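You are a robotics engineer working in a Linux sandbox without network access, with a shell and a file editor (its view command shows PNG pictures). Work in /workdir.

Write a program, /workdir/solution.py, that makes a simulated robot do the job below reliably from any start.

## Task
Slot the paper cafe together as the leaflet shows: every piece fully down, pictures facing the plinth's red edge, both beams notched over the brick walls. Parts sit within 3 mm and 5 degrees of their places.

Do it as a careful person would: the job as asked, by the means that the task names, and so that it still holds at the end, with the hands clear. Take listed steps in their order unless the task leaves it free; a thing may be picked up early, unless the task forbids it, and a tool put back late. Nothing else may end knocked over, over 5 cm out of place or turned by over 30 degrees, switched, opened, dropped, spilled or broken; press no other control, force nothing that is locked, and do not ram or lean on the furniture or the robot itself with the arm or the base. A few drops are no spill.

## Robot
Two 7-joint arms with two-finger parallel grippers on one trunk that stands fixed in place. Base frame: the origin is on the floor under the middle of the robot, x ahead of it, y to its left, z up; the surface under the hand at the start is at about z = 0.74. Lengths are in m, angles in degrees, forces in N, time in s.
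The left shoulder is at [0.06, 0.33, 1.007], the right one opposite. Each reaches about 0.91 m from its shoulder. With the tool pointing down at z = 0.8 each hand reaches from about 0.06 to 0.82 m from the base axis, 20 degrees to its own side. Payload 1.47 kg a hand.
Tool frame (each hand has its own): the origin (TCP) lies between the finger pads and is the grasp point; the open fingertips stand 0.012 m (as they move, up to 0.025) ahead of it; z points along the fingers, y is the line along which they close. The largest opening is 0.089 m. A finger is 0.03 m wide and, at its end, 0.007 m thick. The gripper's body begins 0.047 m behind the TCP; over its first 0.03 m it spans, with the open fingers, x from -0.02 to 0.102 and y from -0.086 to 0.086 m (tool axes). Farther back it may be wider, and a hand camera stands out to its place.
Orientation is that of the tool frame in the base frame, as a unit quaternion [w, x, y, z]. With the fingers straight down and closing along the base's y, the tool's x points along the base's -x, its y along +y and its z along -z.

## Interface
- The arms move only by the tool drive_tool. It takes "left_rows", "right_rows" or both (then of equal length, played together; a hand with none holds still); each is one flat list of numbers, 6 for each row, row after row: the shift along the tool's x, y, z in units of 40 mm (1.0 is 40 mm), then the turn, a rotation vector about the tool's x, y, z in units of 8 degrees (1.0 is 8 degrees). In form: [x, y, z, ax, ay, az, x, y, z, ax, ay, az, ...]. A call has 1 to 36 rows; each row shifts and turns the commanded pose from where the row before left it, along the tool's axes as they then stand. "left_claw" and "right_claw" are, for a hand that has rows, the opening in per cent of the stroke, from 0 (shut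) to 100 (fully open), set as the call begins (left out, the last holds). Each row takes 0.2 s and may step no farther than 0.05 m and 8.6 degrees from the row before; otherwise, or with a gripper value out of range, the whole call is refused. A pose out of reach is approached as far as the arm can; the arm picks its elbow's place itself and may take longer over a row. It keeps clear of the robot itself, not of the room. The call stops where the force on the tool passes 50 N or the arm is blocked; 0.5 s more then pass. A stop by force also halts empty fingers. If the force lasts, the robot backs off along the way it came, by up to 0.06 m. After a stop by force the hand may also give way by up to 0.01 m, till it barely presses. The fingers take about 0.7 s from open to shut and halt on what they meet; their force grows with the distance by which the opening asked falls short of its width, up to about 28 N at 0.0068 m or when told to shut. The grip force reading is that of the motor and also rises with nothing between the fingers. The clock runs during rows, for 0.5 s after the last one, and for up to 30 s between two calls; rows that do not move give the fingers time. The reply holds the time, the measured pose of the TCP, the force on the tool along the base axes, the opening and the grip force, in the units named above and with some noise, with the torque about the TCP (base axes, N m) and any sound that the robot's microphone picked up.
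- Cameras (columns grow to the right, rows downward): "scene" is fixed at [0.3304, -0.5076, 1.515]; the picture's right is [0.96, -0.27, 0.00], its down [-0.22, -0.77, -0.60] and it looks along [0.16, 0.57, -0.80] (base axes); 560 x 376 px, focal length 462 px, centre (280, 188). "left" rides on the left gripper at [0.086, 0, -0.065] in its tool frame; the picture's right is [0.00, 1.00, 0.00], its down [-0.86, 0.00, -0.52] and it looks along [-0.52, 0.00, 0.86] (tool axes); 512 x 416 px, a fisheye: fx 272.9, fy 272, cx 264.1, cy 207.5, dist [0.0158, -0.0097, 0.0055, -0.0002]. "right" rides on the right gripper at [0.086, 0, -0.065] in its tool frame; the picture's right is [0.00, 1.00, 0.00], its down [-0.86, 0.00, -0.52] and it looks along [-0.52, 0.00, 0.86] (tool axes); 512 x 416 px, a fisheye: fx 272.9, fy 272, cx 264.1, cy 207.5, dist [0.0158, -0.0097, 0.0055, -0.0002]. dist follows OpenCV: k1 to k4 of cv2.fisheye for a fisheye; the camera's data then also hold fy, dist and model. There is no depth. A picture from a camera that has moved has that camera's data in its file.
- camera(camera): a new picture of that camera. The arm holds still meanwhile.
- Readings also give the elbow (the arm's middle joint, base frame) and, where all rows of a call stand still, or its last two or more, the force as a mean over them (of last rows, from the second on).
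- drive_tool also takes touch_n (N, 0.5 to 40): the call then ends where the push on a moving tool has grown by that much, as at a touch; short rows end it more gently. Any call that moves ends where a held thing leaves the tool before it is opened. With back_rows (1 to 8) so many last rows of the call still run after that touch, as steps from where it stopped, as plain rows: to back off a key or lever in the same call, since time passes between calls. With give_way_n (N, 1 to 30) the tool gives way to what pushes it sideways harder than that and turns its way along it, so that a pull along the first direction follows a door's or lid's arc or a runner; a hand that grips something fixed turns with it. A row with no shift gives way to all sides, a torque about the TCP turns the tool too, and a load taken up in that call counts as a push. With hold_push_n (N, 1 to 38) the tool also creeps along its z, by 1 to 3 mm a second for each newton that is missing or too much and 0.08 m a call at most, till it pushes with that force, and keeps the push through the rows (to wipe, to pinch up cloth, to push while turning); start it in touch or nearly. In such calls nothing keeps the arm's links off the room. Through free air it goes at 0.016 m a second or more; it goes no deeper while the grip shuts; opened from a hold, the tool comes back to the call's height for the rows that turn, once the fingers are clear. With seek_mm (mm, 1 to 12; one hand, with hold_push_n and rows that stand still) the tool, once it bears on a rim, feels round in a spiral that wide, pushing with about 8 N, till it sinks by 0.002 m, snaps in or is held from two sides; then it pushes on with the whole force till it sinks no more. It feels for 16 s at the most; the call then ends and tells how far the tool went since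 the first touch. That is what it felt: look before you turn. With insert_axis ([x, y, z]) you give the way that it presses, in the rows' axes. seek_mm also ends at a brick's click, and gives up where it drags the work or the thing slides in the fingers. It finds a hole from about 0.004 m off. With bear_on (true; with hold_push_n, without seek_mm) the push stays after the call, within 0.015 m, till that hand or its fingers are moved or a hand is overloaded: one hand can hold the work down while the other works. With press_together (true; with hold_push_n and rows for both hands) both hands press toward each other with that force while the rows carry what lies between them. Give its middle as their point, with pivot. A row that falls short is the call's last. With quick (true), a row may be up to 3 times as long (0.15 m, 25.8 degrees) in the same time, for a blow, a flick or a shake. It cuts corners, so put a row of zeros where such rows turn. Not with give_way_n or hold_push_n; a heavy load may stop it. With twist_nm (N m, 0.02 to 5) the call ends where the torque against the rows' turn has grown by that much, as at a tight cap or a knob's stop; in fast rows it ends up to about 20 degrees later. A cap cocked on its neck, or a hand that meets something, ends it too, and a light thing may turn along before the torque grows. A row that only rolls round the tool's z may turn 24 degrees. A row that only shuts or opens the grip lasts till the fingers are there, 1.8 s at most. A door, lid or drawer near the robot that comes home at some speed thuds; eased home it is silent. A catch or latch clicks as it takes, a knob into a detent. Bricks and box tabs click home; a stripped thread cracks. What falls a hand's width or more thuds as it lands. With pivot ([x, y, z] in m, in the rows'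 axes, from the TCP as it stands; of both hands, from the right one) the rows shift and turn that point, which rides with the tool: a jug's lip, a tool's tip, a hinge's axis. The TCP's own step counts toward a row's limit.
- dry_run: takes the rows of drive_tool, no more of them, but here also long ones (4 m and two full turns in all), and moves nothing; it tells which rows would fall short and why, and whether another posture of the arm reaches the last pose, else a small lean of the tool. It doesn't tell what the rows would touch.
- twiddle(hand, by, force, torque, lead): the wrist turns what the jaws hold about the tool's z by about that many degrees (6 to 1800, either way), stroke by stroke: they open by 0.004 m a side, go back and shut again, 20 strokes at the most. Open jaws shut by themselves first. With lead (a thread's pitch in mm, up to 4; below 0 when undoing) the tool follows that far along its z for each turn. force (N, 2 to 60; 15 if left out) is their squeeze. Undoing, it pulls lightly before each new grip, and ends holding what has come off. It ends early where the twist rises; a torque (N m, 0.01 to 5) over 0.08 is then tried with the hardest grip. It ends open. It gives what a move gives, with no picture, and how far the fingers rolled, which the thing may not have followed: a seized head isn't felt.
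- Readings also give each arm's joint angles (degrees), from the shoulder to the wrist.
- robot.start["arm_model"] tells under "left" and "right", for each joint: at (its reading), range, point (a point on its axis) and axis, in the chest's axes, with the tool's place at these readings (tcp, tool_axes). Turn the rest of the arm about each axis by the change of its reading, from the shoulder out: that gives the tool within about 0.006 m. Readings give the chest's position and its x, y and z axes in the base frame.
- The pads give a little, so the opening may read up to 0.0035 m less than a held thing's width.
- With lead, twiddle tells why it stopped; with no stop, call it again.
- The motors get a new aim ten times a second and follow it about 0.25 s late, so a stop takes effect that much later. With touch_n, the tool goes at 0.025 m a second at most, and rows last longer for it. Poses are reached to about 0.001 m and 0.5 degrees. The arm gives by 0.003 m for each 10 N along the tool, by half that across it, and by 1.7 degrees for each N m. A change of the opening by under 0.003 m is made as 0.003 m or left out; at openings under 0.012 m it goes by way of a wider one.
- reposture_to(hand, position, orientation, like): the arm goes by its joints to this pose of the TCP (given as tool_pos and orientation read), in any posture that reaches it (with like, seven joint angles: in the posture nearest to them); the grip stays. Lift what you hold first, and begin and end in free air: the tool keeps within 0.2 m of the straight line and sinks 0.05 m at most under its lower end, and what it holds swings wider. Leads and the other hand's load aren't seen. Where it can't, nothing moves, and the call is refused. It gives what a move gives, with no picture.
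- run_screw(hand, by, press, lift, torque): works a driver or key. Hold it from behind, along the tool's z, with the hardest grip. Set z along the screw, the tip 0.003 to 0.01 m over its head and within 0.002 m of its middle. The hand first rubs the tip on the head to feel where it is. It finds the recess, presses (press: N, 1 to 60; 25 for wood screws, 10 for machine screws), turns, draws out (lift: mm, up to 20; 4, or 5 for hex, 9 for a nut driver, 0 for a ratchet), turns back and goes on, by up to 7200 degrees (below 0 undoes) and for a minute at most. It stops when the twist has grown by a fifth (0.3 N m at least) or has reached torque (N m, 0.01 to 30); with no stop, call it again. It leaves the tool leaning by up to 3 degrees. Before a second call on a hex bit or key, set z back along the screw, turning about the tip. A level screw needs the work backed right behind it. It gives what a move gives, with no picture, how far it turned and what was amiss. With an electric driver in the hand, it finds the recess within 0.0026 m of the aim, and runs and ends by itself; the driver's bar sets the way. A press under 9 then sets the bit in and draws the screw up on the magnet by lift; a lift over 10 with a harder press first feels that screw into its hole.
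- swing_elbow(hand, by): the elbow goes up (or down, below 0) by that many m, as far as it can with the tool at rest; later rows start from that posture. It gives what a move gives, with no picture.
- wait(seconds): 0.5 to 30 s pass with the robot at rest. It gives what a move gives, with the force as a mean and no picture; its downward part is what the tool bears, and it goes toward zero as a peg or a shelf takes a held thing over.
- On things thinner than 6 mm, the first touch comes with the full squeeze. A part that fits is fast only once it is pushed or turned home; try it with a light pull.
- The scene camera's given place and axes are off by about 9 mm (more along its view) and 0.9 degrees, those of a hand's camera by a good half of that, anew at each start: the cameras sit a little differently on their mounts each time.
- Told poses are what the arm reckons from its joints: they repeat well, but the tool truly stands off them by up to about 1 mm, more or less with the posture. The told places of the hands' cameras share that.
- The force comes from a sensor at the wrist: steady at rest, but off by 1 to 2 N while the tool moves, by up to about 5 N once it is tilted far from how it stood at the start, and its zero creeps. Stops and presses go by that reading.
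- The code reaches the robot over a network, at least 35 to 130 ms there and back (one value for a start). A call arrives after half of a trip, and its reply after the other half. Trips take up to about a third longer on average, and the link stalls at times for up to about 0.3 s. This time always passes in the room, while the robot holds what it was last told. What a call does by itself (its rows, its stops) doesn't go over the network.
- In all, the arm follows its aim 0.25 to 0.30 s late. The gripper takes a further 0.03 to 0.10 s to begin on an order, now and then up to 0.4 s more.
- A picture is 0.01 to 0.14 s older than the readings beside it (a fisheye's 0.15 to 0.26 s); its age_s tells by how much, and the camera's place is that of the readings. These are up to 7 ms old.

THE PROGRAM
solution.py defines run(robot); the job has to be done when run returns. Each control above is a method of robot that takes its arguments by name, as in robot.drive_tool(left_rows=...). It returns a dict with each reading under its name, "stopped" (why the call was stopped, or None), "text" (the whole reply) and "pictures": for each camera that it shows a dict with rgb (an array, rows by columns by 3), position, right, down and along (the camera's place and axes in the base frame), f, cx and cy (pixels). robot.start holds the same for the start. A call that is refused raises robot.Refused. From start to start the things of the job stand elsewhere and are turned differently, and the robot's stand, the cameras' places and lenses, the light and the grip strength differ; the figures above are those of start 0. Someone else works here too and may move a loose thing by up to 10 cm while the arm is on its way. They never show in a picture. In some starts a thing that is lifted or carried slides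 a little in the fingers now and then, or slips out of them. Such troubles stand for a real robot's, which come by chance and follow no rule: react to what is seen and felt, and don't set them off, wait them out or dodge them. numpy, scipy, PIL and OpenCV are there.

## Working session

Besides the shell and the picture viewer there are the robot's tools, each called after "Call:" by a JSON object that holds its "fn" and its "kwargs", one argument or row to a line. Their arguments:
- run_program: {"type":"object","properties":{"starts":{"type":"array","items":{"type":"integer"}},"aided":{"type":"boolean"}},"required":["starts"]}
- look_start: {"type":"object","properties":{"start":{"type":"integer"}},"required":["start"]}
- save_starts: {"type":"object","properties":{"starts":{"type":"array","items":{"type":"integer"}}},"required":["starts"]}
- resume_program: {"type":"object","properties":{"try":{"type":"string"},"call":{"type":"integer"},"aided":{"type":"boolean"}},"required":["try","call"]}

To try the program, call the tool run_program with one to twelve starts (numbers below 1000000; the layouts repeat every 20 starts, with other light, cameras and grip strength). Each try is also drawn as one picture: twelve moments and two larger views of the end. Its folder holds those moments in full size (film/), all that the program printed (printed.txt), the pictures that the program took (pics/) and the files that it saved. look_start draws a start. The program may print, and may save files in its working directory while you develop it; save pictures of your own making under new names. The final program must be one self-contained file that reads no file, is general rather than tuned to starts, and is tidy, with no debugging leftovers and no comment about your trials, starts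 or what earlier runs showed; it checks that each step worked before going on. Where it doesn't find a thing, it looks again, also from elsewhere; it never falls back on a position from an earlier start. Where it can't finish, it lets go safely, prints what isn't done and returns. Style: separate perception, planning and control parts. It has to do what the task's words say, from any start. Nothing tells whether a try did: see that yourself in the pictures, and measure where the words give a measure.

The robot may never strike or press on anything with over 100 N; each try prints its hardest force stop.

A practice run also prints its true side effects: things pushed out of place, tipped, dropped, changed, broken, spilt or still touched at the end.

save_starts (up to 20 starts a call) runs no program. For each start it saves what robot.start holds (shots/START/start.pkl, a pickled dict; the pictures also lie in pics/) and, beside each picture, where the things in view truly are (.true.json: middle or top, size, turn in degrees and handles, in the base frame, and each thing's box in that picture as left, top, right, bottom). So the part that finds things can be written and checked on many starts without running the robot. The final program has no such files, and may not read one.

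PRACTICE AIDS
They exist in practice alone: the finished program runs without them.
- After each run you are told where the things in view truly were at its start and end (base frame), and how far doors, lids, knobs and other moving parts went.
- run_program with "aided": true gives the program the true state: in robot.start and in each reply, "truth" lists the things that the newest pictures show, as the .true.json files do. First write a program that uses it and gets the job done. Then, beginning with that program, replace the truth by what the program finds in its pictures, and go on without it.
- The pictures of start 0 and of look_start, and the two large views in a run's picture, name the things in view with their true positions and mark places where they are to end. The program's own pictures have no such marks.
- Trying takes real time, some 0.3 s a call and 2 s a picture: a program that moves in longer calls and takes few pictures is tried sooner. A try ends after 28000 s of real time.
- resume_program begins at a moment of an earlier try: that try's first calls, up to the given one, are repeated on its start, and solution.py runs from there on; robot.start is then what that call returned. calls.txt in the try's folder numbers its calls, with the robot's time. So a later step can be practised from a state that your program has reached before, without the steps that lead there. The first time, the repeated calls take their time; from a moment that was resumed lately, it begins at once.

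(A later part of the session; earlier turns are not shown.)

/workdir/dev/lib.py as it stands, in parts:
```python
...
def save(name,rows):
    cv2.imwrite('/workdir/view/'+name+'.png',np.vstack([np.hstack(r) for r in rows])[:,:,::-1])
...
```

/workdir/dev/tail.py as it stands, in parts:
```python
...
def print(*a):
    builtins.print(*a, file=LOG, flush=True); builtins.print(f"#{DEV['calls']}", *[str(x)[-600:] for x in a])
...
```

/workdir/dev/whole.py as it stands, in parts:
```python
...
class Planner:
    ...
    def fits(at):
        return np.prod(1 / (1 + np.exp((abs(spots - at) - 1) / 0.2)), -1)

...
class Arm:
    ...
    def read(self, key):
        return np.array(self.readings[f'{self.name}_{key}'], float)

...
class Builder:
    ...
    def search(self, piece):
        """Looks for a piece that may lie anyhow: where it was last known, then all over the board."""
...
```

View /workdir/view/a.png

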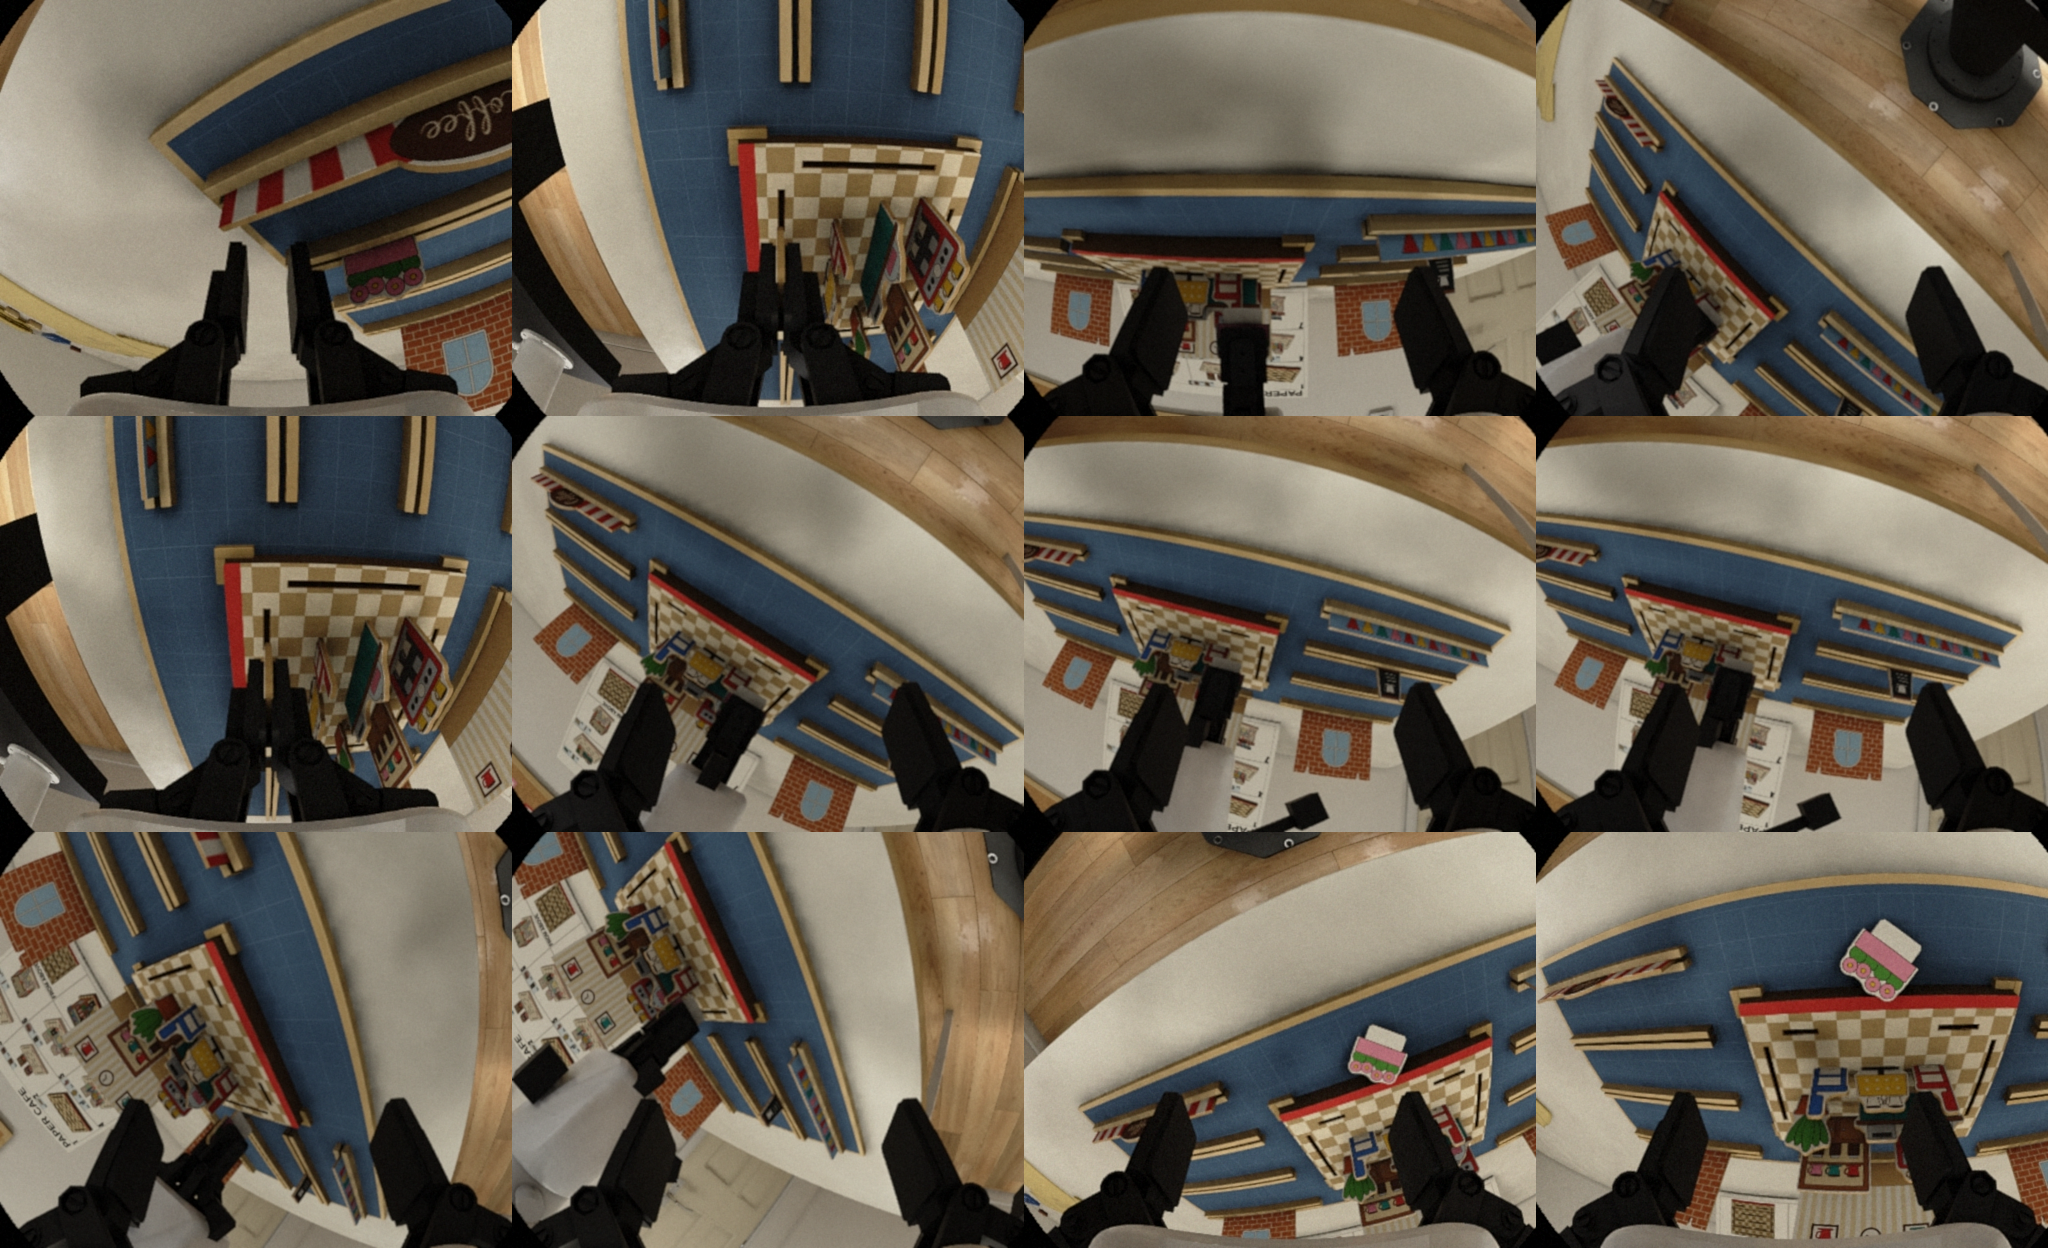

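```bash
cd /workdir; python - <<'E'
from PIL import Image
import numpy as np
spec=(('282_left',(220,310)),('286_left',(165,310)),('303_left',(225,295)),('306_left',(200,265)),('310_left',(215,290)),('313_left',(170,190)))
o=Image.new('RGB',(3*600,2*600))
for i,(n,(x,y)) in enumerate(spec):
    m=Image.open(f'runs/034_start67/pics/{n}.png').convert('RGB').crop((x-50,y-50,x+50,y+50)).resize((600,600),Image.BICUBIC)
    m=Image.fromarray(np.uint8(255*(np.array(m)/255)**0.6))
    o.paste(m,(i%3*600,i//3*600))
o.save('view/a.png')
E
```

```text
(no output)
```

View /workdir/view/a.png

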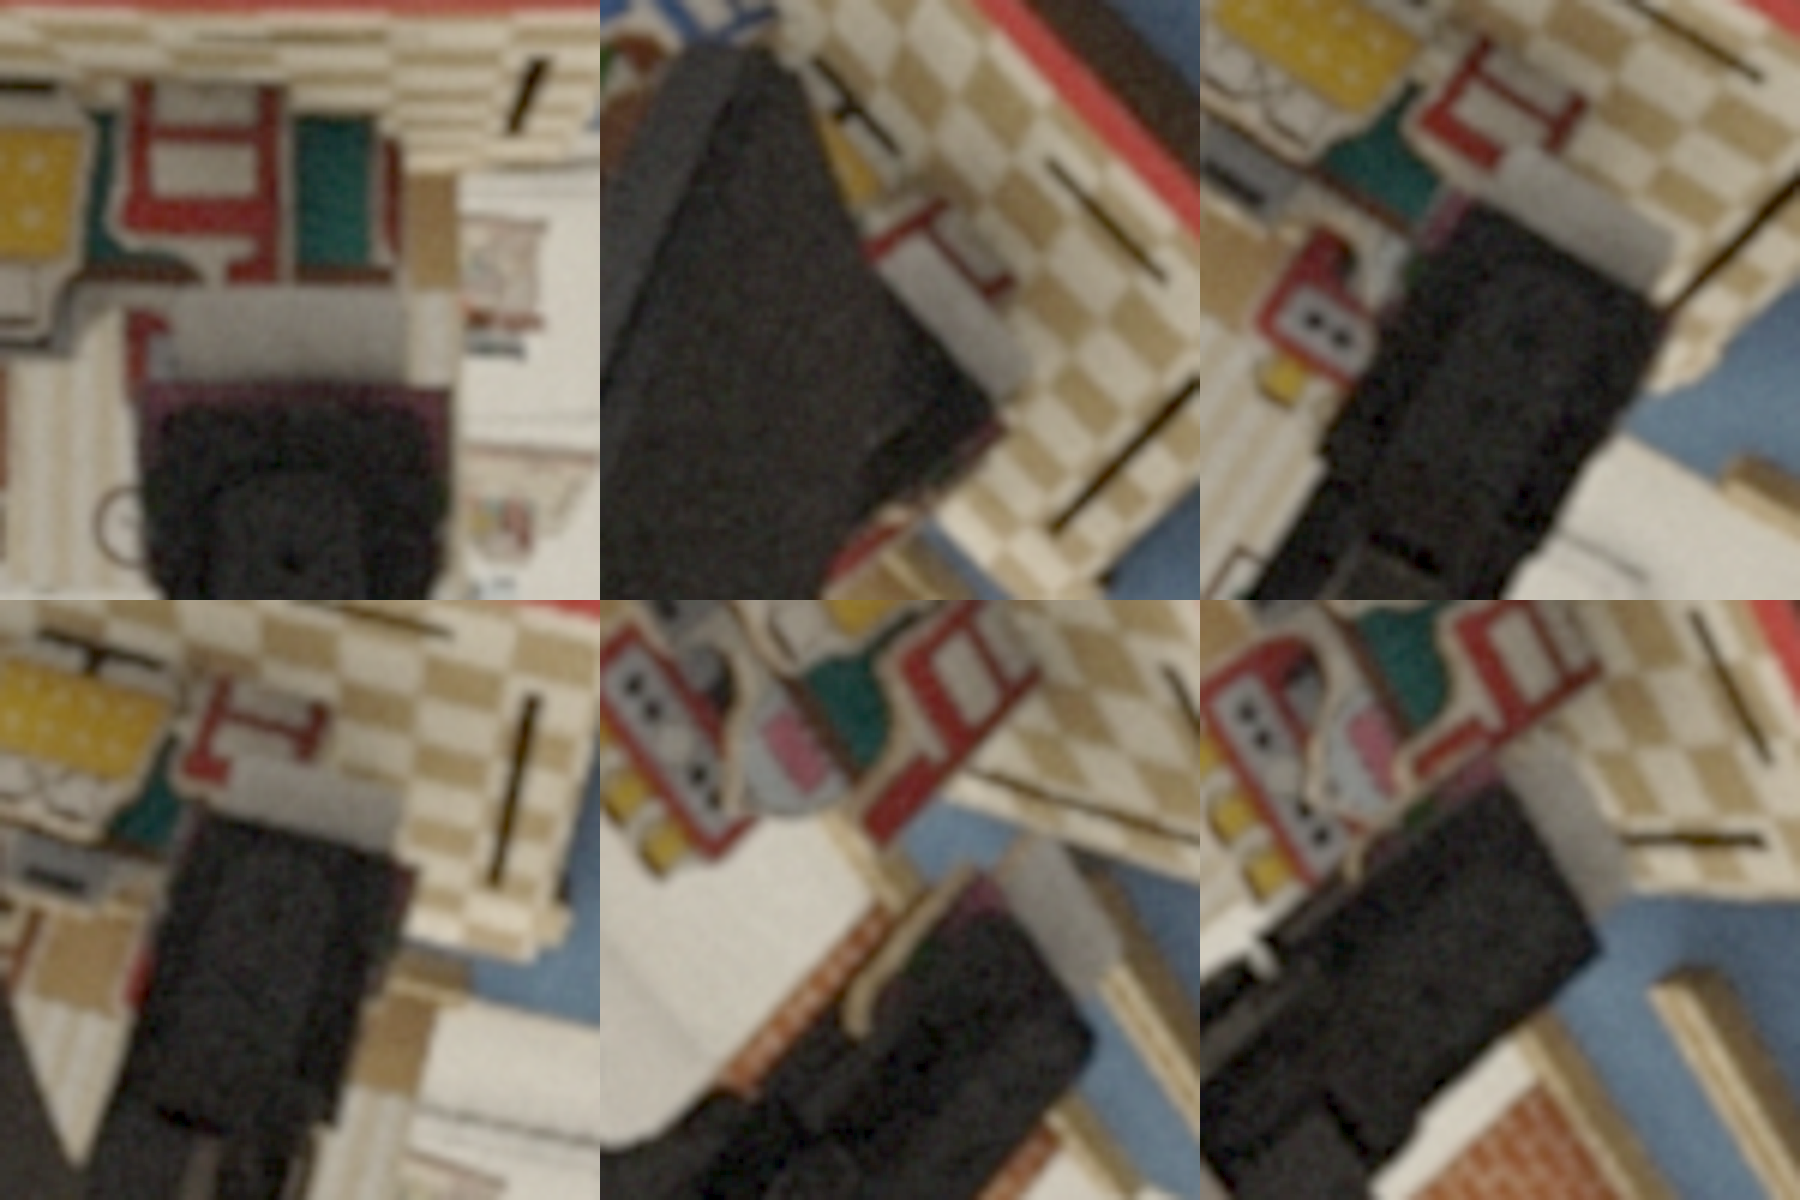

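```bash
cd /workdir; cat dev/stat1.py; echo ------; cat dev/stat2.py; echo -----; cat dev/w3.py; echo ----; cat dev/lib.py | head -60; ls -d runs/*/log.txt | tr '\n' ' '
```

```text
import pickle
import numpy as np
import cv2
from scipy.optimize import least_squares
from scipy.spatial.transform import Rotation
np.set_printoptions(precision=2, suppress=True, linewidth=200)
MM = 0.001

def pose(position=(0, 0, 0), turn=(0, 0, 0)):
    T = np.eye(4); T[:3, 3] = position
    T[:3, :3] = Rotation.from_rotvec(turn, degrees=True).as_matrix()
    return T
def unpose(T):
    return np.r_[T[:3, 3], Rotation.from_matrix(T[:3, :3]).as_rotvec(degrees=True)]
inv = np.linalg.inv
def apply(T, P): return np.asarray(P) @ T[:3, :3].T + T[:3, 3]
def raised(T, dz): return pose((0, 0, dz)) @ T
def blend(A, B, k):
    d = unpose(inv(A) @ B) * k
    return A @ pose(d[:3], d[3:])
DOWN = pose(turn=(0, 180, 0))

class View:
    def __init__(self, pic, tool):
        self.rgb = pic['rgb']; self.focal = np.array([pic['f'], pic.get('fy', pic['f'])]); self.centre = np.array([pic['cx'], pic['cy']]); self.dist = pic.get('dist')
        self.told = np.eye(4); self.told[:3, :3] = Rotation.from_matrix(np.column_stack([pic['right'], pic['down'], pic['along']])).as_matrix(); self.told[:3, 3] = pic['position']
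        self.tool = tool
    def pixels(self, Q):
        r = np.hypot(Q[..., 0], Q[..., 1]) + 1e-12; th = np.arctan2(r, Q[..., 2])
        s = th * np.polyval([*self.dist[::-1], 1.0], th * th) / r
        return Q[..., :2] * s[..., None] * self.focal + self.centre
    def sample(self, Q):
        uv = self.pixels(Q).astype(np.float32)
        return cv2.remap(self.rgb, uv[..., 0], uv[..., 1], cv2.INTER_LINEAR)

def corners(view, T, reach, res=0.4 * MM):
    n = int(4.5 * MM / res); s = int(reach / res)
    g = np.arange(-n, n + 1); tpl = cv2.GaussianBlur(np.outer(np.sign(g), np.sign(g)).astype(np.float32), (0, 0), 1.5)
    g = np.arange(-n - s, n + s + 1) * res
    grid = np.stack([*np.meshgrid(g, g, indexing='ij'), np.zeros((len(g), len(g)))], -1)
    P, U = [], []
    for i in range(-3, 5):
        for j in range(-5, 6):
            c = np.array([i * 0.015, j * 0.015, 0])
            m = cv2.matchTemplate(view.sample(apply(T, grid + c)).astype(np.float32).mean(2), tpl * (-1) ** (i + j), cv2.TM_CCOEFF_NORMED)
            a, b = np.unravel_index(m.argmax(), m.shape)
            if m[a, b] < 0.88 or min(a, b) == 0 or max(a, b) == 2 * s: continue
            da = 0.5 * (m[a - 1, b] - m[a + 1, b]) / (m[a - 1, b] - 2 * m[a, b] + m[a + 1, b])
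            db = 0.5 * (m[a, b - 1] - m[a, b + 1]) / (m[a, b - 1] - 2 * m[a, b] + m[a, b + 1])
            P.append(c); U.append(view.pixels(apply(T, c + [(a + da - s) * res, (b + db - s) * res, 0])))
    return np.array(P), np.array(U)

def pnp(view, T):
    best = max((corners(view, T @ pose((dx, dy, 0)), 4 * MM) for dx, dy in [(0, 0), (.007, 0), (-.007, 0), (0, .007), (0, -.007)]), key=lambda o: len(o[0]))
    P, U = best
    for it in range(2):
        r = least_squares(lambda d: (view.pixels(apply(T @ pose(d[:3], d[3:]), P)) - U).ravel(), np.zeros(6), loss='soft_l1', f_scale=0.2, x_scale=[1e-3] * 3 + [.3] * 3)
        T = T @ pose(r.x[:3], r.x[3:])
        P, U = corners(view, T, 1.6 * MM)
    return T, P, U

class Arm:
    def __init__(self, rig, name):
        self.rig = rig; self.name = name; self.s = 1 if name == 'left' else -1
        self.resync()
    def read(self, key): return self.rig.last[f'{self.name}_{key}']
    @property
    def pose(self):
        w, x, y, z = self.read('orientation')
        T = np.eye(4); T[:3, :3] = Rotation.from_quat([x, y, z, w]).as_matrix(); T[:3, 3] = self.read('tool_pos')
        return T
    def resync(self, doubt=1.0): self.aim = self.pose; self.doubt = doubt
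    def drive(self, goals, claw=None, step=0.045, still=0, contact=False, **kw):
        rows = []; at = self.aim; travel = 0
        for G in goals:
            d = unpose(inv(at) @ G); dist = np.linalg.norm(d[:3]); travel += dist
            roll = np.linalg.norm(d[3:5]) < 1e-3 and dist < 1e-6
            n = int(max(1, np.ceil(dist / step), np.ceil(np.linalg.norm(d[3:]) / 8.4)))
            A = at
            for k in range(1, n + 1):
                B = blend(A, G, k / n); d = unpose(inv(at) @ B); at = B
                rows.append(np.r_[d[:3] / 0.04, d[3:] / 8])
        rows += [np.zeros(6)] * still
        if claw is not None: kw[self.name + '_claw'] = claw
        for i in range(0, len(rows), 36):
            r = self.rig.last = self.rig.robot.drive_tool(**{self.name + '_rows': np.ravel(rows[i:i + 36]).tolist()}, **kw)
            self.rig.calls += 1; self.rig.log.append((self.rig.tag, self.name, {k: v for k, v in r.items() if k != 'pictures'}))
            if r['stopped']:
                self.resync(0.1 if 'measured one' in r['stopped'] else 1.0)
                if 'as was asked' not in r['stopped']: print('  !!', self.rig.calls, r['t'], r['stopped'], self.pose[:3, 3] * 1000)
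                return r['stopped']
        self.aim = at
        if not contact:
            if np.linalg.norm(self.pose[:3, 3] - at[:3, 3]) > 1.8 * MM:
                self.resync()
            else:
                self.doubt += (travel / 0.15) ** 2; k = self.doubt / (self.doubt + 1)
                self.aim = blend(self.aim, self.pose, k); self.doubt *= 1 - k
    def look(self, tag=''):
        got = self.rig.robot.camera(camera=self.name); self.rig.calls += 1
        pic = got['pictures'][self.name]
        self.rig.shots.append(dict(pic, tag=tag, cam=self.name, reading={k: v for k, v in self.rig.last.items() if k != 'pictures'}, truth=got.get('truth')))
        return View(pic, self.pose)

class Rig:
    def __init__(self, robot):
        self.robot = robot; self.last = robot.start; self.shots = []; self.calls = 0; self.log = []; self.tag = ''
        self.arms = [Arm(self, 'left'), Arm(self, 'right')]

KIT = {  # rail x, y, height, grip y, grip z, slot x, y, z, yaw
 'espresso': (30, -175, 72, 0, 48, 36, 36, -12, 0), 'dresser': (30, -265, 79, 0, 55, 36, -34, -12, 0),
 'counter': (30, 255, 59, 0, 36, 9, 20, -12, 0), 'plant': (30, 160, 65, 0, 38, 9, -52, -12, 0),
 'bluechair': (-45, 160, 54, 0, 24, -19, -37, -12, 0), 'table': (-45, 290, 50, 0, 26, -19, -2, -12, 0),
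 'redchair': (-45, -165, 55, 0, 24, -19, 33, -12, 0), 'flowers': (-45, -270, 40, 0, 20, -52, 50, -12, 0),
 'chalkboard': (-45, 222, 49, 0, 26, -52, -54, -12, 0),
 'brickL': (120, 222, 112, 0, 85, 0, 80, -12, 90), 'brickR': (120, -222, 112, 0, 85, 0, -80, -12, 90), 'striped': (127, 0, 112, 0, 85, 64, 0, -12, 0),
 'bunting': (-110, 222, 27, 0, 14, 40, 0, 80, 0), 'awning': (-110, -222, 38, 0, 16, -40, 0, 80, 0)}

def home(arm): return pose((0.33, arm.s * 0.30, 1.03), (0, 0, arm.s * 30)) @ DOWN

def calibrate(arm, P0):
    obs = []
    for x, y, z, yaw, tilt in [(-.07, .09, .13, 10, -20), (.01, .0, .15, 25, 0), (-.09, .01, .12, 85, 0), (.02, .02, .12, 95, 0), (-.02, .06, .10, 110, 22),
                               (-.03, -.02, .12, 135, -18), (-.03, .09, .13, 170, 0), (-.01, .0, .12, 200, 15)]:
        arm.drive([P0 @ pose((x, arm.s * y, z), (0, 0, arm.s * yaw)) @ pose(turn=(0, tilt, 0)) @ DOWN], claw=12, still=1)
        v = arm.look('cal'); T, P, U = pnp(v, inv(v.told) @ P0); obs.append((v, T, len(P)))
    X0 = inv(v.tool) @ v.told
    W = np.array([.25 * MM] * 3 + [.15, .15, .08])
    def f(x):
        X = X0 @ pose(x[:3], x[3:6]); Pl = P0 @ pose(x[6:9], (0, 0, x[9]))
        return np.concatenate([unpose(inv(Pl) @ v.tool @ X @ T) / W for v, T, n in obs])
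    r = least_squares(f, np.zeros(10), x_scale='jac'); x = r.x
    arm.X = X0 @ pose(x[:3], x[3:6]); arm.plinth = P0 @ pose(x[6:9], (0, 0, x[9]))
    print(arm.name, 'mount', x[:3] * 1000, x[3:6], 'plinth', x[6:9] * 1000, round(x[9], 2), 'rms', np.sqrt(np.mean(r.fun.reshape(-1, 6) ** 2, 0)), [o[2] for o in obs])
    arm.drive([P0 @ pose((-0.05, 0, .2), (0, 0, arm.s * 110)) @ DOWN, home(arm)])

def refind(arm, tag):
    v = arm.look(tag); C = v.tool @ arm.X
    P, U = corners(v, inv(C) @ arm.plinth, 3 * MM)
    r = least_squares(lambda d: (v.pixels(apply(inv(C) @ arm.plinth @ pose(d[:3], (0, 0, d[3])), P)) - U).ravel(), np.zeros(4), loss='soft_l1', f_scale=0.2, x_scale='jac')
    print('  refind', len(P), r.x[:3] * 1000, round(r.x[3], 2), round(np.sqrt(np.mean(r.fun ** 2)), 2))
    arm.plinth = arm.plinth @ pose(r.x[:3], (0, 0, r.x[3]))

def insert(arm, S, G, depth, name):
    """S: seated piece pose, G: tool in piece frame"""
    def where(): return (inv(S) @ arm.pose @ inv(G))[:3, 3] * 1000
    log = []
    for dx in (0, 0.5, -0.5, 1.0, -1.0, 0.25, -0.25, 1.5, -1.5, 0.75, -0.75):
        at = lambda z: S @ pose((dx * MM, 0, z * MM)) @ G
        arm.drive([at(depth + 2.5)], step=0.02)
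        stop = arm.drive([at(depth - 4)], step=1.3 * MM, touch_n=4, contact=True)
        log.append(where())
        if not stop or where()[2] < depth - 2.5:
            stop = arm.drive([at(-2)], step=2 * MM, touch_n=5, contact=True)
            log.append(where())
            if where()[2] < 1.5: break
    if len(log) > 2: print(name, 'pokes', *log[:6], len(log), 'F', arm.read('force'), 'call', arm.rig.calls)


NAMES = dict(espresso='espresso', dresser='dresser', counter='counter', plant='plant', bluechair='blue chair', table='table', redchair='red chair', flowers='flower', chalkboard='chalk', brickL='brick', brickR='brick', striped='striped', bunting='bunting', awning='awning')
def run(robot):
    rig = Rig(robot)
    def thing(key, near=None):
        ts = [t for t in rig.last['truth'] if key in t['name']]
        return min(ts, key=lambda t: 0 if near is None else np.linalg.norm(np.array(t['centre']) - near)) if ts else None
    def plinth():
        t = thing('plinth'); return pose(np.array(t['centre']) + [0, 0, 0.008], (0, 0, t['yaw'] + 90))
    for arm in sorted(rig.arms, key=lambda a: a.read('joint angles')[6]):
        H = home(arm); x, y, z, w = Rotation.from_matrix(H[:3, :3]).as_quat()
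        rig.last = robot.reposture_to(hand=arm.name, position=H[:3, 3].tolist(), orientation=[w, x, y, z], like=[20, -30, -10, 135, 0, 70, -130]); arm.resync(); rig.calls += 1
    for c in ('scene', 'left', 'right'): robot.camera(camera=c)
    rig.arms[0].drive([], still=1)
    for name, (rx, ry, h, gy, gz, sx, sy, sz, syaw) in KIT.items():
        P0 = plinth(); rig.tag = name + ' go'
        def reach(a): return max(np.linalg.norm(apply(P0, np.array(q) * MM)[:2] - [0.06, a.s * 0.33]) for q in ((rx, ry, 0), (sx, sy, 0)))
        arm, other = sorted(rig.arms, key=lambda a: reach(a) - 0.02 * a.s * np.sign(ry))
        G = pose((0, gy * MM, (gz + 25) * MM), (0, 0, arm.s * 90)) @ DOWN
        top = lambda T, z: raised(T, P0[2, 3] + z - T[2, 3])
        clear = 0.12 if h > 100 or sz > 0 else 0.08
        if np.linalg.norm(other.pose[:3, 3] - home(other)[:3, 3]) > 0.01: other.drive([raised(other.aim, 0.04), home(other)])
        Rl = P0 @ pose((rx * MM, ry * MM, -0.016))
        for attempt in range(3):
            rig.tag = name + ' go'
            arm.drive([top(Rl, 0.13) @ G, raised(Rl, h * MM - gz * MM + 0.01) @ G], claw=12)
            t = thing(NAMES[name], Rl[:3, 3])
            if t is None: print(name, 'not in truth'); R2 = plinth() @ pose((rx * MM, ry * MM, -0.016))
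            else: R2 = pose(np.array(t['centre']) - [0, 0, h * MM / 2], (0, 0, t['yaw'] + 90))
            if np.linalg.norm(R2[:3, 3] - Rl[:3, 3]) > 0.003: print(name, 'MOVED', unpose(inv(Rl) @ R2) * [1000, 1000, 1000, 1, 1, 1], t and t['tilt'], 'plinth', unpose(inv(P0) @ plinth()) * [1000, 1000, 1000, 1, 1, 1])
            if t and t['tilt'] > 8: break
            Rl = R2
            arm.drive([raised(Rl, h * MM - gz * MM + 0.01) @ G]); arm.drive([Rl @ G], step=0.015)
            rig.tag = name + ' shut'; arm.drive([], claw=0, still=3, contact=True)
            S = plinth() @ pose(np.array([sx, sy, sz]) * MM, (0, 0, arm.s * syaw))
            depth = 12 if sz < 0 else 20
            hover = raised(S, (depth + 10) * MM)
            rig.tag = name + ' carry'
            stop = arm.drive([raised(Rl, 0.02) @ G], step=0.01) or arm.drive([top(Rl, clear) @ G]) or arm.drive([top(S, clear) @ G]) or arm.drive([hover @ G])
            if stop or arm.read('finger_gap') < 0.002:
                rig.tag = name + ' lost'; arm.drive([top(arm.aim, 0.25)], still=5); print(name, 'LOST', stop, thing(NAMES[name], Rl[:3, 3])); continue
            t = thing(NAMES[name], arm.pose[:3, 3])
            if t:
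                off = apply(G @ inv(arm.pose), t['centre']) * 1000 - [0, 0, h / 2]
                if np.abs(off).max() > 1.6 or t['tilt']: print(name, 'SLID', off, t['tilt'], t['yaw'], t['foot_top_z'])
                if np.abs(off).max() > 1.6: G = pose((0, -off[1] * MM, -off[2] * MM)) @ G
            S = plinth() @ pose(np.array([sx, sy, sz]) * MM, (0, 0, arm.s * syaw))
            rig.tag = name + ' insert'; insert(arm, S, G, depth, name)
            rig.tag = name + ' open'; arm.drive([], claw=12, still=3, contact=True)
            rig.tag = name + ' away'; arm.drive([raised(arm.aim, 0.04)], step=0.02)
            break
        arm.drive([top(arm.aim, 0.22)])
    for arm in rig.arms: arm.drive([home(arm)])
    pickle.dump(rig.log, open('log.pkl', 'wb'))
------
import pickle
import numpy as np
import cv2
from scipy.optimize import least_squares
from scipy.spatial.transform import Rotation
np.set_printoptions(precision=2, suppress=True, linewidth=200)
MM = 0.001

def pose(position=(0, 0, 0), turn=(0, 0, 0)):
    T = np.eye(4); T[:3, 3] = position
    T[:3, :3] = Rotation.from_rotvec(turn, degrees=True).as_matrix()
    return T
def unpose(T):
    return np.r_[T[:3, 3], Rotation.from_matrix(T[:3, :3]).as_rotvec(degrees=True)]
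inv = np.linalg.inv
def apply(T, P): return np.asarray(P) @ T[:3, :3].T + T[:3, 3]
def raised(T, dz): return pose((0, 0, dz)) @ T
def blend(A, B, k):
    d = unpose(inv(A) @ B) * k
    return A @ pose(d[:3], d[3:])
DOWN = pose(turn=(0, 180, 0))

class View:
    def __init__(self, pic, tool):
        self.rgb = pic['rgb']; self.focal = np.array([pic['f'], pic.get('fy', pic['f'])]); self.centre = np.array([pic['cx'], pic['cy']]); self.dist = pic.get('dist')
        self.told = np.eye(4); self.told[:3, :3] = Rotation.from_matrix(np.column_stack([pic['right'], pic['down'], pic['along']])).as_matrix(); self.told[:3, 3] = pic['position']
        self.tool = tool
    def pixels(self, Q):
        r = np.hypot(Q[..., 0], Q[..., 1]) + 1e-12; th = np.arctan2(r, Q[..., 2])
        s = th * np.polyval([*self.dist[::-1], 1.0], th * th) / r
        return Q[..., :2] * s[..., None] * self.focal + self.centre
    def sample(self, Q):
        uv = self.pixels(Q).astype(np.float32)
        return cv2.remap(self.rgb, uv[..., 0], uv[..., 1], cv2.INTER_LINEAR)

def corners(view, T, reach, res=0.4 * MM):
    n = int(4.5 * MM / res); s = int(reach / res)
    g = np.arange(-n, n + 1); tpl = cv2.GaussianBlur(np.outer(np.sign(g), np.sign(g)).astype(np.float32), (0, 0), 1.5)
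    g = np.arange(-n - s, n + s + 1) * res
    grid = np.stack([*np.meshgrid(g, g, indexing='ij'), np.zeros((len(g), len(g)))], -1)
    P, U = [], []
    for i in range(-3, 5):
        for j in range(-5, 6):
< truncated lines 257-267 >
...((corners(view, T @ pose((dx, dy, 0)), 4 * MM) for dx, dy in [(0, 0), (.007, 0), (-.007, 0), (0, .007), (0, -.007)]), key=lambda o: len(o[0]))
    P, U = best
    for it in range(2):
        r = least_squares(lambda d: (view.pixels(apply(T @ pose(d[:3], d[3:]), P)) - U).ravel(), np.zeros(6), loss='soft_l1', f_scale=0.2, x_scale=[1e-3] * 3 + [.3] * 3)
        T = T @ pose(r.x[:3], r.x[3:])
        P, U = corners(view, T, 1.6 * MM)
    return T, P, U

class Arm:
    def __init__(self, rig, name):
        self.rig = rig; self.name = name; self.s = 1 if name == 'left' else -1
        self.resync()
    def read(self, key): return self.rig.last[f'{self.name}_{key}']
    @property
    def pose(self):
        w, x, y, z = self.read('orientation')
        T = np.eye(4); T[:3, :3] = Rotation.from_quat([x, y, z, w]).as_matrix(); T[:3, 3] = self.read('tool_pos')
        return T
    def resync(self, doubt=1.0): self.aim = self.pose; self.doubt = doubt
    def drive(self, goals, claw=None, step=0.045, still=0, contact=False, **kw):
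        rows = []; at = self.aim; travel = 0
        for G in goals:
            d = unpose(inv(at) @ G); dist = np.linalg.norm(d[:3]); travel += dist
            roll = np.linalg.norm(d[3:5]) < 1e-3 and dist < 1e-6
            n = int(max(1, np.ceil(dist / step), np.ceil(np.linalg.norm(d[3:]) / 8.4)))
            A = at
            for k in range(1, n + 1):
                B = blend(A, G, k / n); d = unpose(inv(at) @ B); at = B
                rows.append(np.r_[d[:3] / 0.04, d[3:] / 8])
        rows += [np.zeros(6)] * still
        if claw is not None: kw[self.name + '_claw'] = claw
        for i in range(0, len(rows), 36):
            r = self.rig.last = self.rig.robot.drive_tool(**{self.name + '_rows': np.ravel(rows[i:i + 36]).tolist()}, **kw)
            self.rig.calls += 1; self.rig.log.append((self.rig.tag, self.name, {k: v for k, v in r.items() if k != 'pictures'}))
            if r['stopped']:
                self.resync(0.1 if 'measured one' in r['stopped'] else 1.0)
                if 'as was asked' not in r['stopped']: print('  !!', self.rig.calls, r['t'], r['stopped'], self.pose[:3, 3] * 1000)
                return r['stopped']
        self.aim = at
        if not contact:
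            if np.linalg.norm(self.pose[:3, 3] - at[:3, 3]) > 1.8 * MM:
                self.resync()
            else:
                self.doubt += (travel / 0.15) ** 2; k = self.doubt / (self.doubt + 1)
                self.aim = blend(self.aim, self.pose, k); self.doubt *= 1 - k
    def look(self, tag=''):
        got = self.rig.robot.camera(camera=self.name); self.rig.calls += 1
        pic = got['pictures'][self.name]
        self.rig.shots.append(dict(pic, tag=tag, cam=self.name, reading={k: v for k, v in self.rig.last.items() if k != 'pictures'}, truth=got.get('truth')))
        return View(pic, self.pose)

class Rig:
    def __init__(self, robot):
        self.robot = robot; self.last = robot.start; self.shots = []; self.calls = 0; self.log = []; self.tag = ''
        self.arms = [Arm(self, 'left'), Arm(self, 'right')]

KIT = {  # rail x, y, height, grip y, grip z, slot x, y, z, yaw
 'espresso': (30, -175, 72, 0, 48, 36, 36, -12, 0), 'dresser': (30, -265, 79, 0, 55, 36, -34, -12, 0),
 'counter': (30, 255, 59, 0, 36, 9, 20, -12, 0), 'plant': (30, 160, 65, 0, 38, 9, -52, -12, 0),
 'bluechair': (-45, 160, 54, 0, 24, -19, -37, -12, 0), 'table': (-45, 290, 50, 0, 26, -19, -2, -12, 0),
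 'redchair': (-45, -165, 55, 0, 24, -19, 33, -12, 0), 'flowers': (-45, -270, 40, 0, 20, -52, 50, -12, 0),
 'chalkboard': (-45, 222, 49, 0, 26, -52, -54, -12, 0),
 'brickL': (120, 222, 112, 0, 85, 0, 80, -12, 90), 'brickR': (120, -222, 112, 0, 85, 0, -80, -12, 90), 'striped': (127, 0, 112, 0, 85, 64, 0, -12, 0),
 'bunting': (-110, 222, 27, 0, 14, 40, 0, 80, 0), 'awning': (-110, -222, 38, 0, 16, -40, 0, 80, 0)}

def home(arm): return pose((0.33, arm.s * 0.30, 1.03), (0, 0, arm.s * 30)) @ DOWN

def calibrate(arm, P0):
    obs = []
    for x, y, z, yaw, tilt in [(-.07, .09, .13, 10, -20), (.01, .0, .15, 25, 0), (-.09, .01, .12, 85, 0), (.02, .02, .12, 95, 0), (-.02, .06, .10, 110, 22),
                               (-.03, -.02, .12, 135, -18), (-.03, .09, .13, 170, 0), (-.01, .0, .12, 200, 15)]:
        arm.drive([P0 @ pose((x, arm.s * y, z), (0, 0, arm.s * yaw)) @ pose(turn=(0, tilt, 0)) @ DOWN], claw=12, still=1)
        v = arm.look('cal'); T, P, U = pnp(v, inv(v.told) @ P0); obs.append((v, T, len(P)))
    X0 = inv(v.tool) @ v.told
    W = np.array([.25 * MM] * 3 + [.15, .15, .08])
    def f(x):
        X = X0 @ pose(x[:3], x[3:6]); Pl = P0 @ pose(x[6:9], (0, 0, x[9]))
        return np.concatenate([unpose(inv(Pl) @ v.tool @ X @ T) / W for v, T, n in obs])
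    r = least_squares(f, np.zeros(10), x_scale='jac'); x = r.x
    arm.X = X0 @ pose(x[:3], x[3:6]); arm.plinth = P0 @ pose(x[6:9], (0, 0, x[9]))
    print(arm.name, 'mount', x[:3] * 1000, x[3:6], 'plinth', x[6:9] * 1000, round(x[9], 2), 'rms', np.sqrt(np.mean(r.fun.reshape(-1, 6) ** 2, 0)), [o[2] for o in obs])
    arm.drive([P0 @ pose((-0.05, 0, .2), (0, 0, arm.s * 110)) @ DOWN, home(arm)])

def refind(arm, tag):
    v = arm.look(tag); C = v.tool @ arm.X
    P, U = corners(v, inv(C) @ arm.plinth, 3 * MM)
    r = least_squares(lambda d: (v.pixels(apply(inv(C) @ arm.plinth @ pose(d[:3], (0, 0, d[3])), P)) - U).ravel(), np.zeros(4), loss='soft_l1', f_scale=0.2, x_scale='jac')
    print('  refind', len(P), r.x[:3] * 1000, round(r.x[3], 2), round(np.sqrt(np.mean(r.fun ** 2)), 2))
    arm.plinth = arm.plinth @ pose(r.x[:3], (0, 0, r.x[3]))

def insert(arm, S, G, depth, name):
    """S: seated piece pose, G: tool in piece frame"""
    def where(): return (inv(S) @ arm.pose @ inv(G))[:3, 3] * 1000
    log = []
    for dx in (0, 0.5, -0.5, 1.0, -1.0, 0.25, -0.25, 1.5, -1.5, 0.75, -0.75):
        at = lambda z: S @ pose((dx * MM, 0, z * MM)) @ G
        arm.drive([at(depth + 2.5)], step=0.02)
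        stop = arm.drive([at(depth - 4)], step=1.3 * MM, touch_n=4, contact=True)
        log.append(where())
        if not stop or where()[2] < depth - 2.5:
            stop = arm.drive([at(-2)], step=2 * MM, touch_n=5, contact=True)
            log.append(where())
            if where()[2] < 1.5: break
    if len(log) > 2: print(name, 'pokes', *log[:6], len(log), 'F', arm.read('force'), 'call', arm.rig.calls)


NAMES = dict(espresso='espresso', dresser='dresser', counter='counter', plant='plant', bluechair='blue chair', table='table', redchair='red chair', flowers='flower', chalkboard='chalk', brickL='brick', brickR='brick', striped='striped', bunting='bunting', awning='awning')

def run(robot):
    rig = Rig(robot)
    def thing(key, near=None):
        ts = [t for t in rig.last['truth'] if key in t['name']]
        return min(ts, key=lambda t: 0 if near is None else np.linalg.norm(np.array(t['centre']) - near)) if ts else None
    def plinth():
        t = thing('plinth'); return pose(np.array(t['centre']) + [0, 0, 0.008], (0, 0, t['yaw'] + 90))
    for arm in sorted(rig.arms, key=lambda a: a.read('joint angles')[6]):
        H = home(arm); x, y, z, w = Rotation.from_matrix(H[:3, :3]).as_quat()
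        rig.last = robot.reposture_to(hand=arm.name, position=H[:3, 3].tolist(), orientation=[w, x, y, z], like=[20, -30, -10, 135, 0, 70, -130]); arm.resync(); rig.calls += 1
    for c in ('scene', 'left', 'right'): robot.camera(camera=c)
    rig.arms[0].drive([], still=1)
    P0 = plinth()
    top = lambda T, z: raised(T, P0[2, 3] + z - T[2, 3])
    for name in ('dresser', 'espresso', 'plant', 'counter', 'brickL', 'brickR', 'striped'):
        rx, ry, h, gy, gz, sx, sy, sz, syaw = KIT[name]; gz = max(14, h - 60)
        arm, other = rig.arms if ry > 0 else rig.arms[::-1]
        G = pose((0, gy * MM, (gz + 25) * MM), (0, 0, arm.s * 90)) @ DOWN
        Rl = P0 @ pose((rx * MM, ry * MM, -0.016))
        if np.linalg.norm(other.pose[:3, 3] - home(other)[:3, 3]) > 0.01: other.drive([home(other)])
        arm.drive([top(Rl, 0.13) @ G], claw=12)
        for cycle in range(6):
            t = thing(NAMES[name], Rl[:3, 3])
            if t is None or t['tilt'] > 6: break
            Rl = pose(np.array(t['centre']) - [0, 0, h * MM / 2], (0, 0, t['yaw'] + 90))
            rig.tag = name + ' go'
            arm.drive([raised(Rl, h * MM - gz * MM + 0.01) @ G]); arm.drive([Rl @ G], step=0.02)
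            rig.tag = name + ' shut'; arm.drive([], claw=0, still=3, contact=True)
            rig.tag = name + ' carry'; offs = []; lost = False
            over = top(P0 @ pose((0.03, 0, 0)), 0.12 if h > 100 else 0.085)
            for T, step in ((raised(Rl, 0.02), 0.01), (top(Rl, 0.085), 0.045), (over, 0.045), (top(Rl, 0.085), 0.045), (raised(Rl, 0.045), 0.045)):
                arm.drive([T @ G], step=step)
                t = thing(NAMES[name], arm.pose[:3, 3])
                off = apply(G @ inv(arm.pose), t['centre']) * 1000 - [0, 0, h / 2]; offs.append(round(off[2]))
                if arm.read('finger_gap') < 0.002: lost = True; break
            print(name, 'overlap', h - gz, offs, 'y', round(off[1]), 'tilt', t['tilt'], 'LOST' if lost else '', 't', rig.last['t'])
            if lost: arm.drive([top(arm.aim, 0.2)], claw=12); continue
            G2 = pose((0, 0, -off[2] * MM)) @ G
            rig.tag = name + ' back'
            for dx in (0, 1, -1, 2, -2):
                arm.drive([Rl @ pose((dx * MM, 0, 0.014)) @ G2])
                arm.drive([Rl @ pose((dx * MM, 0, 0)) @ G2], step=0.003, touch_n=3, contact=True)
                if (inv(Rl) @ arm.pose @ inv(G2))[2, 3] < 0.004: break
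            arm.drive([], claw=12, still=3, contact=True)
        arm.drive([raised(arm.aim, 0.07)]); arm.drive([top(arm.aim, 0.2)])
    for arm in rig.arms: arm.drive([home(arm)])
    pickle.dump(rig.log, open('log.pkl', 'wb'))
-----
from lib import *
V=views_of(sys.argv[1]); calls=list(map(int,sys.argv[2:])); out=[]
for i,d in enumerate(V):
    if d['call'] not in calls: continue
    v=load_view(d); sc=scene_of(d); a=[a for a in d['arms'] if a['held']][0]; p=named(sc,a['held'])
    before=a['pose']@inv(a['grip'])
    nxt=[e for e in V[i+1:] if any(b['held'] and not np.allclose(b['grip'],a['grip']) for b in e['arms'])]
    im=cv2.resize(np.uint8(v.rgb),None,fx=2,fy=2,interpolation=cv2.INTER_CUBIC); im=np.uint8(255*(im/255.)**0.7)
    outline(im,v,p.art,before,(255,255,0),k=2)
    if nxt:
        b=[b for b in nxt[0]['arms'] if b['held']][0]; outline(im,v,p.art,a['pose']@inv(b['grip']),k=2)
    c=np.int32(v.pixels(carry(inv(v.pose)@before@p.art.centre,[[0,0,0]]))[0]*2); im=np.ascontiguousarray(np.pad(im,((300,300),(300,300),(0,0)))[c[1]+100:c[1]+500,c[0]+100:c[0]+500])
    cv2.putText(im,f"{d['call']} {d['arm']}",(5,20),0,.6,(255,255,255),2); out.append(im)
save('a',fit_h([out[i:i+4] for i in range(0,len(out),4)]))
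----
import glob, pickle, time, sys
src=''.join(open(f).read() for f in sorted(glob.glob('/workdir/src/[1-9]_*.py')))
open('/workdir/dev/whole.py','w').write(src)
sys.path.insert(0,'/workdir/dev')
from whole import *
np.set_printoptions(precision=2, suppress=True, linewidth=200)
def mm(T): T=T.copy(); T[:3,3]*=1000; return T
def tool_of(r,arm):
    w,x,y,z=r[arm+'_orientation']; return frame(np.multiply(r[arm+'_tool_pos'],1000),Rotation.from_quat([x,y,z,w]).as_rotvec(degrees=True))
KEY={'espresso':'espresso machine','dresser':'dresser','plant':'pot plant','counter':'counter','bluechair':'blue chair','table':'round table','redchair':'red chair','flowers':'flower box','chalkboard':'chalkboard','striped':'striped wall','brickL':'left brick wall','brickR':'right brick wall','bunting':'bunting beam','awning':'awning beam'}
RAILAT={'espresso':(30,-175),'dresser':(30,-265),'counter':(30,255),'plant':(30,160),'bluechair':(-45,160),'table':(-45,290),'chalkboard':(-45,222),'redchair':(-45,-165),'flowers':(-45,-270),'striped':(127,0),'brickL':(120,222),'brickR':(120,-222),'bunting':(-110,222),'awning':(-110,-222)}
def outline(img,view,art,pose,col=(0,255,0),k=1):
    cs,_=cv2.findContours(art.mask,cv2.RETR_EXTERNAL,cv2.CHAIN_APPROX_NONE)
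    c=cs[0][::4,0]/art.SCALE-(art.width/2,0)
    z=1.5*np.sign((inv(pose)@view.pose)[2,3])
    uv=view.pixels(carry(inv(view.pose)@pose,vector(c[:,0],c[:,1],z)))
    cv2.polylines(img,[np.int32((uv+.5)*k*8)],True,col,1,cv2.LINE_AA,3)
def load_view(d):
    pic=dict(rgb=d['rgb'],f=d['focal'][0],fy=d['focal'][1],cx=d['centre'][0],cy=d['centre'][1],model='fisheye',dist=list(d['dist'][:4][::-1]),right=[1,0,0],down=[0,1,0],along=[0,0,1],position=[0,0,0])
    v=View(pic); v.pose=d['pose']; return v
def hands_of(d):
    return [s for a in d['arms'] for s in moved(a['pose'],hand_solids(a['gap']),1.5)]
def scene_of(d):
    sc=Scene()
    for p in sc.pieces: p.pose=d['pieces'][p.name]
    return sc
def named(sc,name): return next((p for p in sc.pieces if p.name==name),None)
def expected_view(d):
    v=load_view(d); sc=scene_of(d); v.hands=hands_of(d); v.expect(sc.drawn(named(sc,d['sought']))); return v,sc
def panel(v):
    nov=cv2.cvtColor(np.uint8(v.novelty*255),cv2.COLOR_GRAY2RGB); nov[v.depth==0]=(255,0,0)
    return np.uint8(v.rgb),nov
def save(name,rows):
    cv2.imwrite('/workdir/view/'+name+'.png',np.vstack([np.hstack(r) for r in rows])[:,:,::-1])
def views_of(run): return pickle.load(open(glob.glob(f'/workdir/runs/{run}*/views.pkl')[0],'rb'))
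def true_rail(p):
    key={v:k for k,v in KEY.items()}[p.name]; x,y=RAILAT[key]; return shift(x,y,BOARD_TOP)@STANDING
def unwarp(v,art,pose,k=4,pad=4):
    xs=np.arange(-art.width/2-pad,art.width/2+pad,1/k); ys=np.arange(art.height+pad,-pad,-1/k)
    z=1.5*np.sign((inv(pose)@v.pose)[2,3])
    P=vector(*np.meshgrid(xs,ys),z); uv=v.pixels(carry(inv(v.pose)@pose,P))
    return np.uint8(lookup(v.rgb,uv))
def drawing(art,k=4,pad=4):
    xs=np.arange(-art.width/2-pad,art.width/2+pad,1/k); ys=np.arange(art.height+pad,-pad,-1/k)
    uv=vector(*np.meshgrid((xs+art.width/2)*art.SCALE,ys*art.SCALE))
    return lookup(art.picture*art.mask[...,None],uv)
def fit_h(rows):
    W=max(sum(i.shape[1] for i in r) for r in rows); out=[]
    for r in rows:
        H=max(i.shape[0] for i in r); row=np.hstack([np.pad(i,((0,H-i.shape[0]),(0,0),(0,0))) for i in r]); out.append([np.pad(row,((0,0),(0,W-row.shape[1]),(0,0)))])
    return out
class Stub:
    def __init__(s,a,side,sc):
        s.side=side; s.name='left' if side>0 else 'right'; s.kit=a['kit']; s.mount=a['mount']; s.pose=a['pose']; s.gap=a['gap']; s.grip=a['grip']; s.held=named(sc,a['held']); s.chest=shift(z=1007); s.width=s.gap
    shoulder,home,columns,load=Arm.shoulder,Arm.home,Arm.columns,Arm.load
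def stubs(d):
    sc=scene_of(d); sc.unsurveyed=[]; L,R=Stub(d['arms'][0],1,sc),Stub(d['arms'][1],-1,sc); L.other,R.other=R,L
    return sc,Planner(sc),L,R
runs/030_start34/log.txt runs/030_start35/log.txt runs/030_start36/log.txt runs/030_start37/log.txt runs/032_start40/log.txt runs/033_start46/log.txt runs/033_start47/log.txt runs/033_start48/log.txt runs/033_start52/log.txt runs/033_start59/log.txt runs/033_start61/log.txt 
```

```bash
cd /workdir; grep -A12 "> place.*flower" runs/030_start34/log.txt | cut -c1-190 | head -16; cat > dev/pokes.py <<'E'
import re,glob,sys,collections
tab=collections.defaultdict(list)
for f in sorted(sum((glob.glob(f'/workdir/runs/{p}*/log.txt') for p in sys.argv[1:]),[])):
    L=open(f).read().split('\n'); name=None
    for i,l in enumerate(L):
        m=re.search(r'> place +(\w+) (.*)',l)
        if m: name=m[2]; fits=[]
        if name and ' near S(' in l: fits.append(re.search(r'like ([-\d.]+) cover ([\d.]+)',l).groups())
        if '> insert' in l:
            n=0
            for k in L[i+1:]:
                if '< insert' in k or '> ' in k: break
                n+=' . ' in k
            tab[name].append(f"{n}({len(fits)}:{fits[-1][0][1:]})")
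for k,v in tab.items(): print(f'{k:17s}',*v)
E
python dev/pokes.py 030 032 033
```

```text
Traceback (most recent call last):
  File "/workdir/dev/pokes.py", line 14, in <module>
    tab[name].append(f"{n}({len(fits)}:{fits[-1][0][1:]})")
                                ^^^^
NameError: name 'fits' is not defined
```

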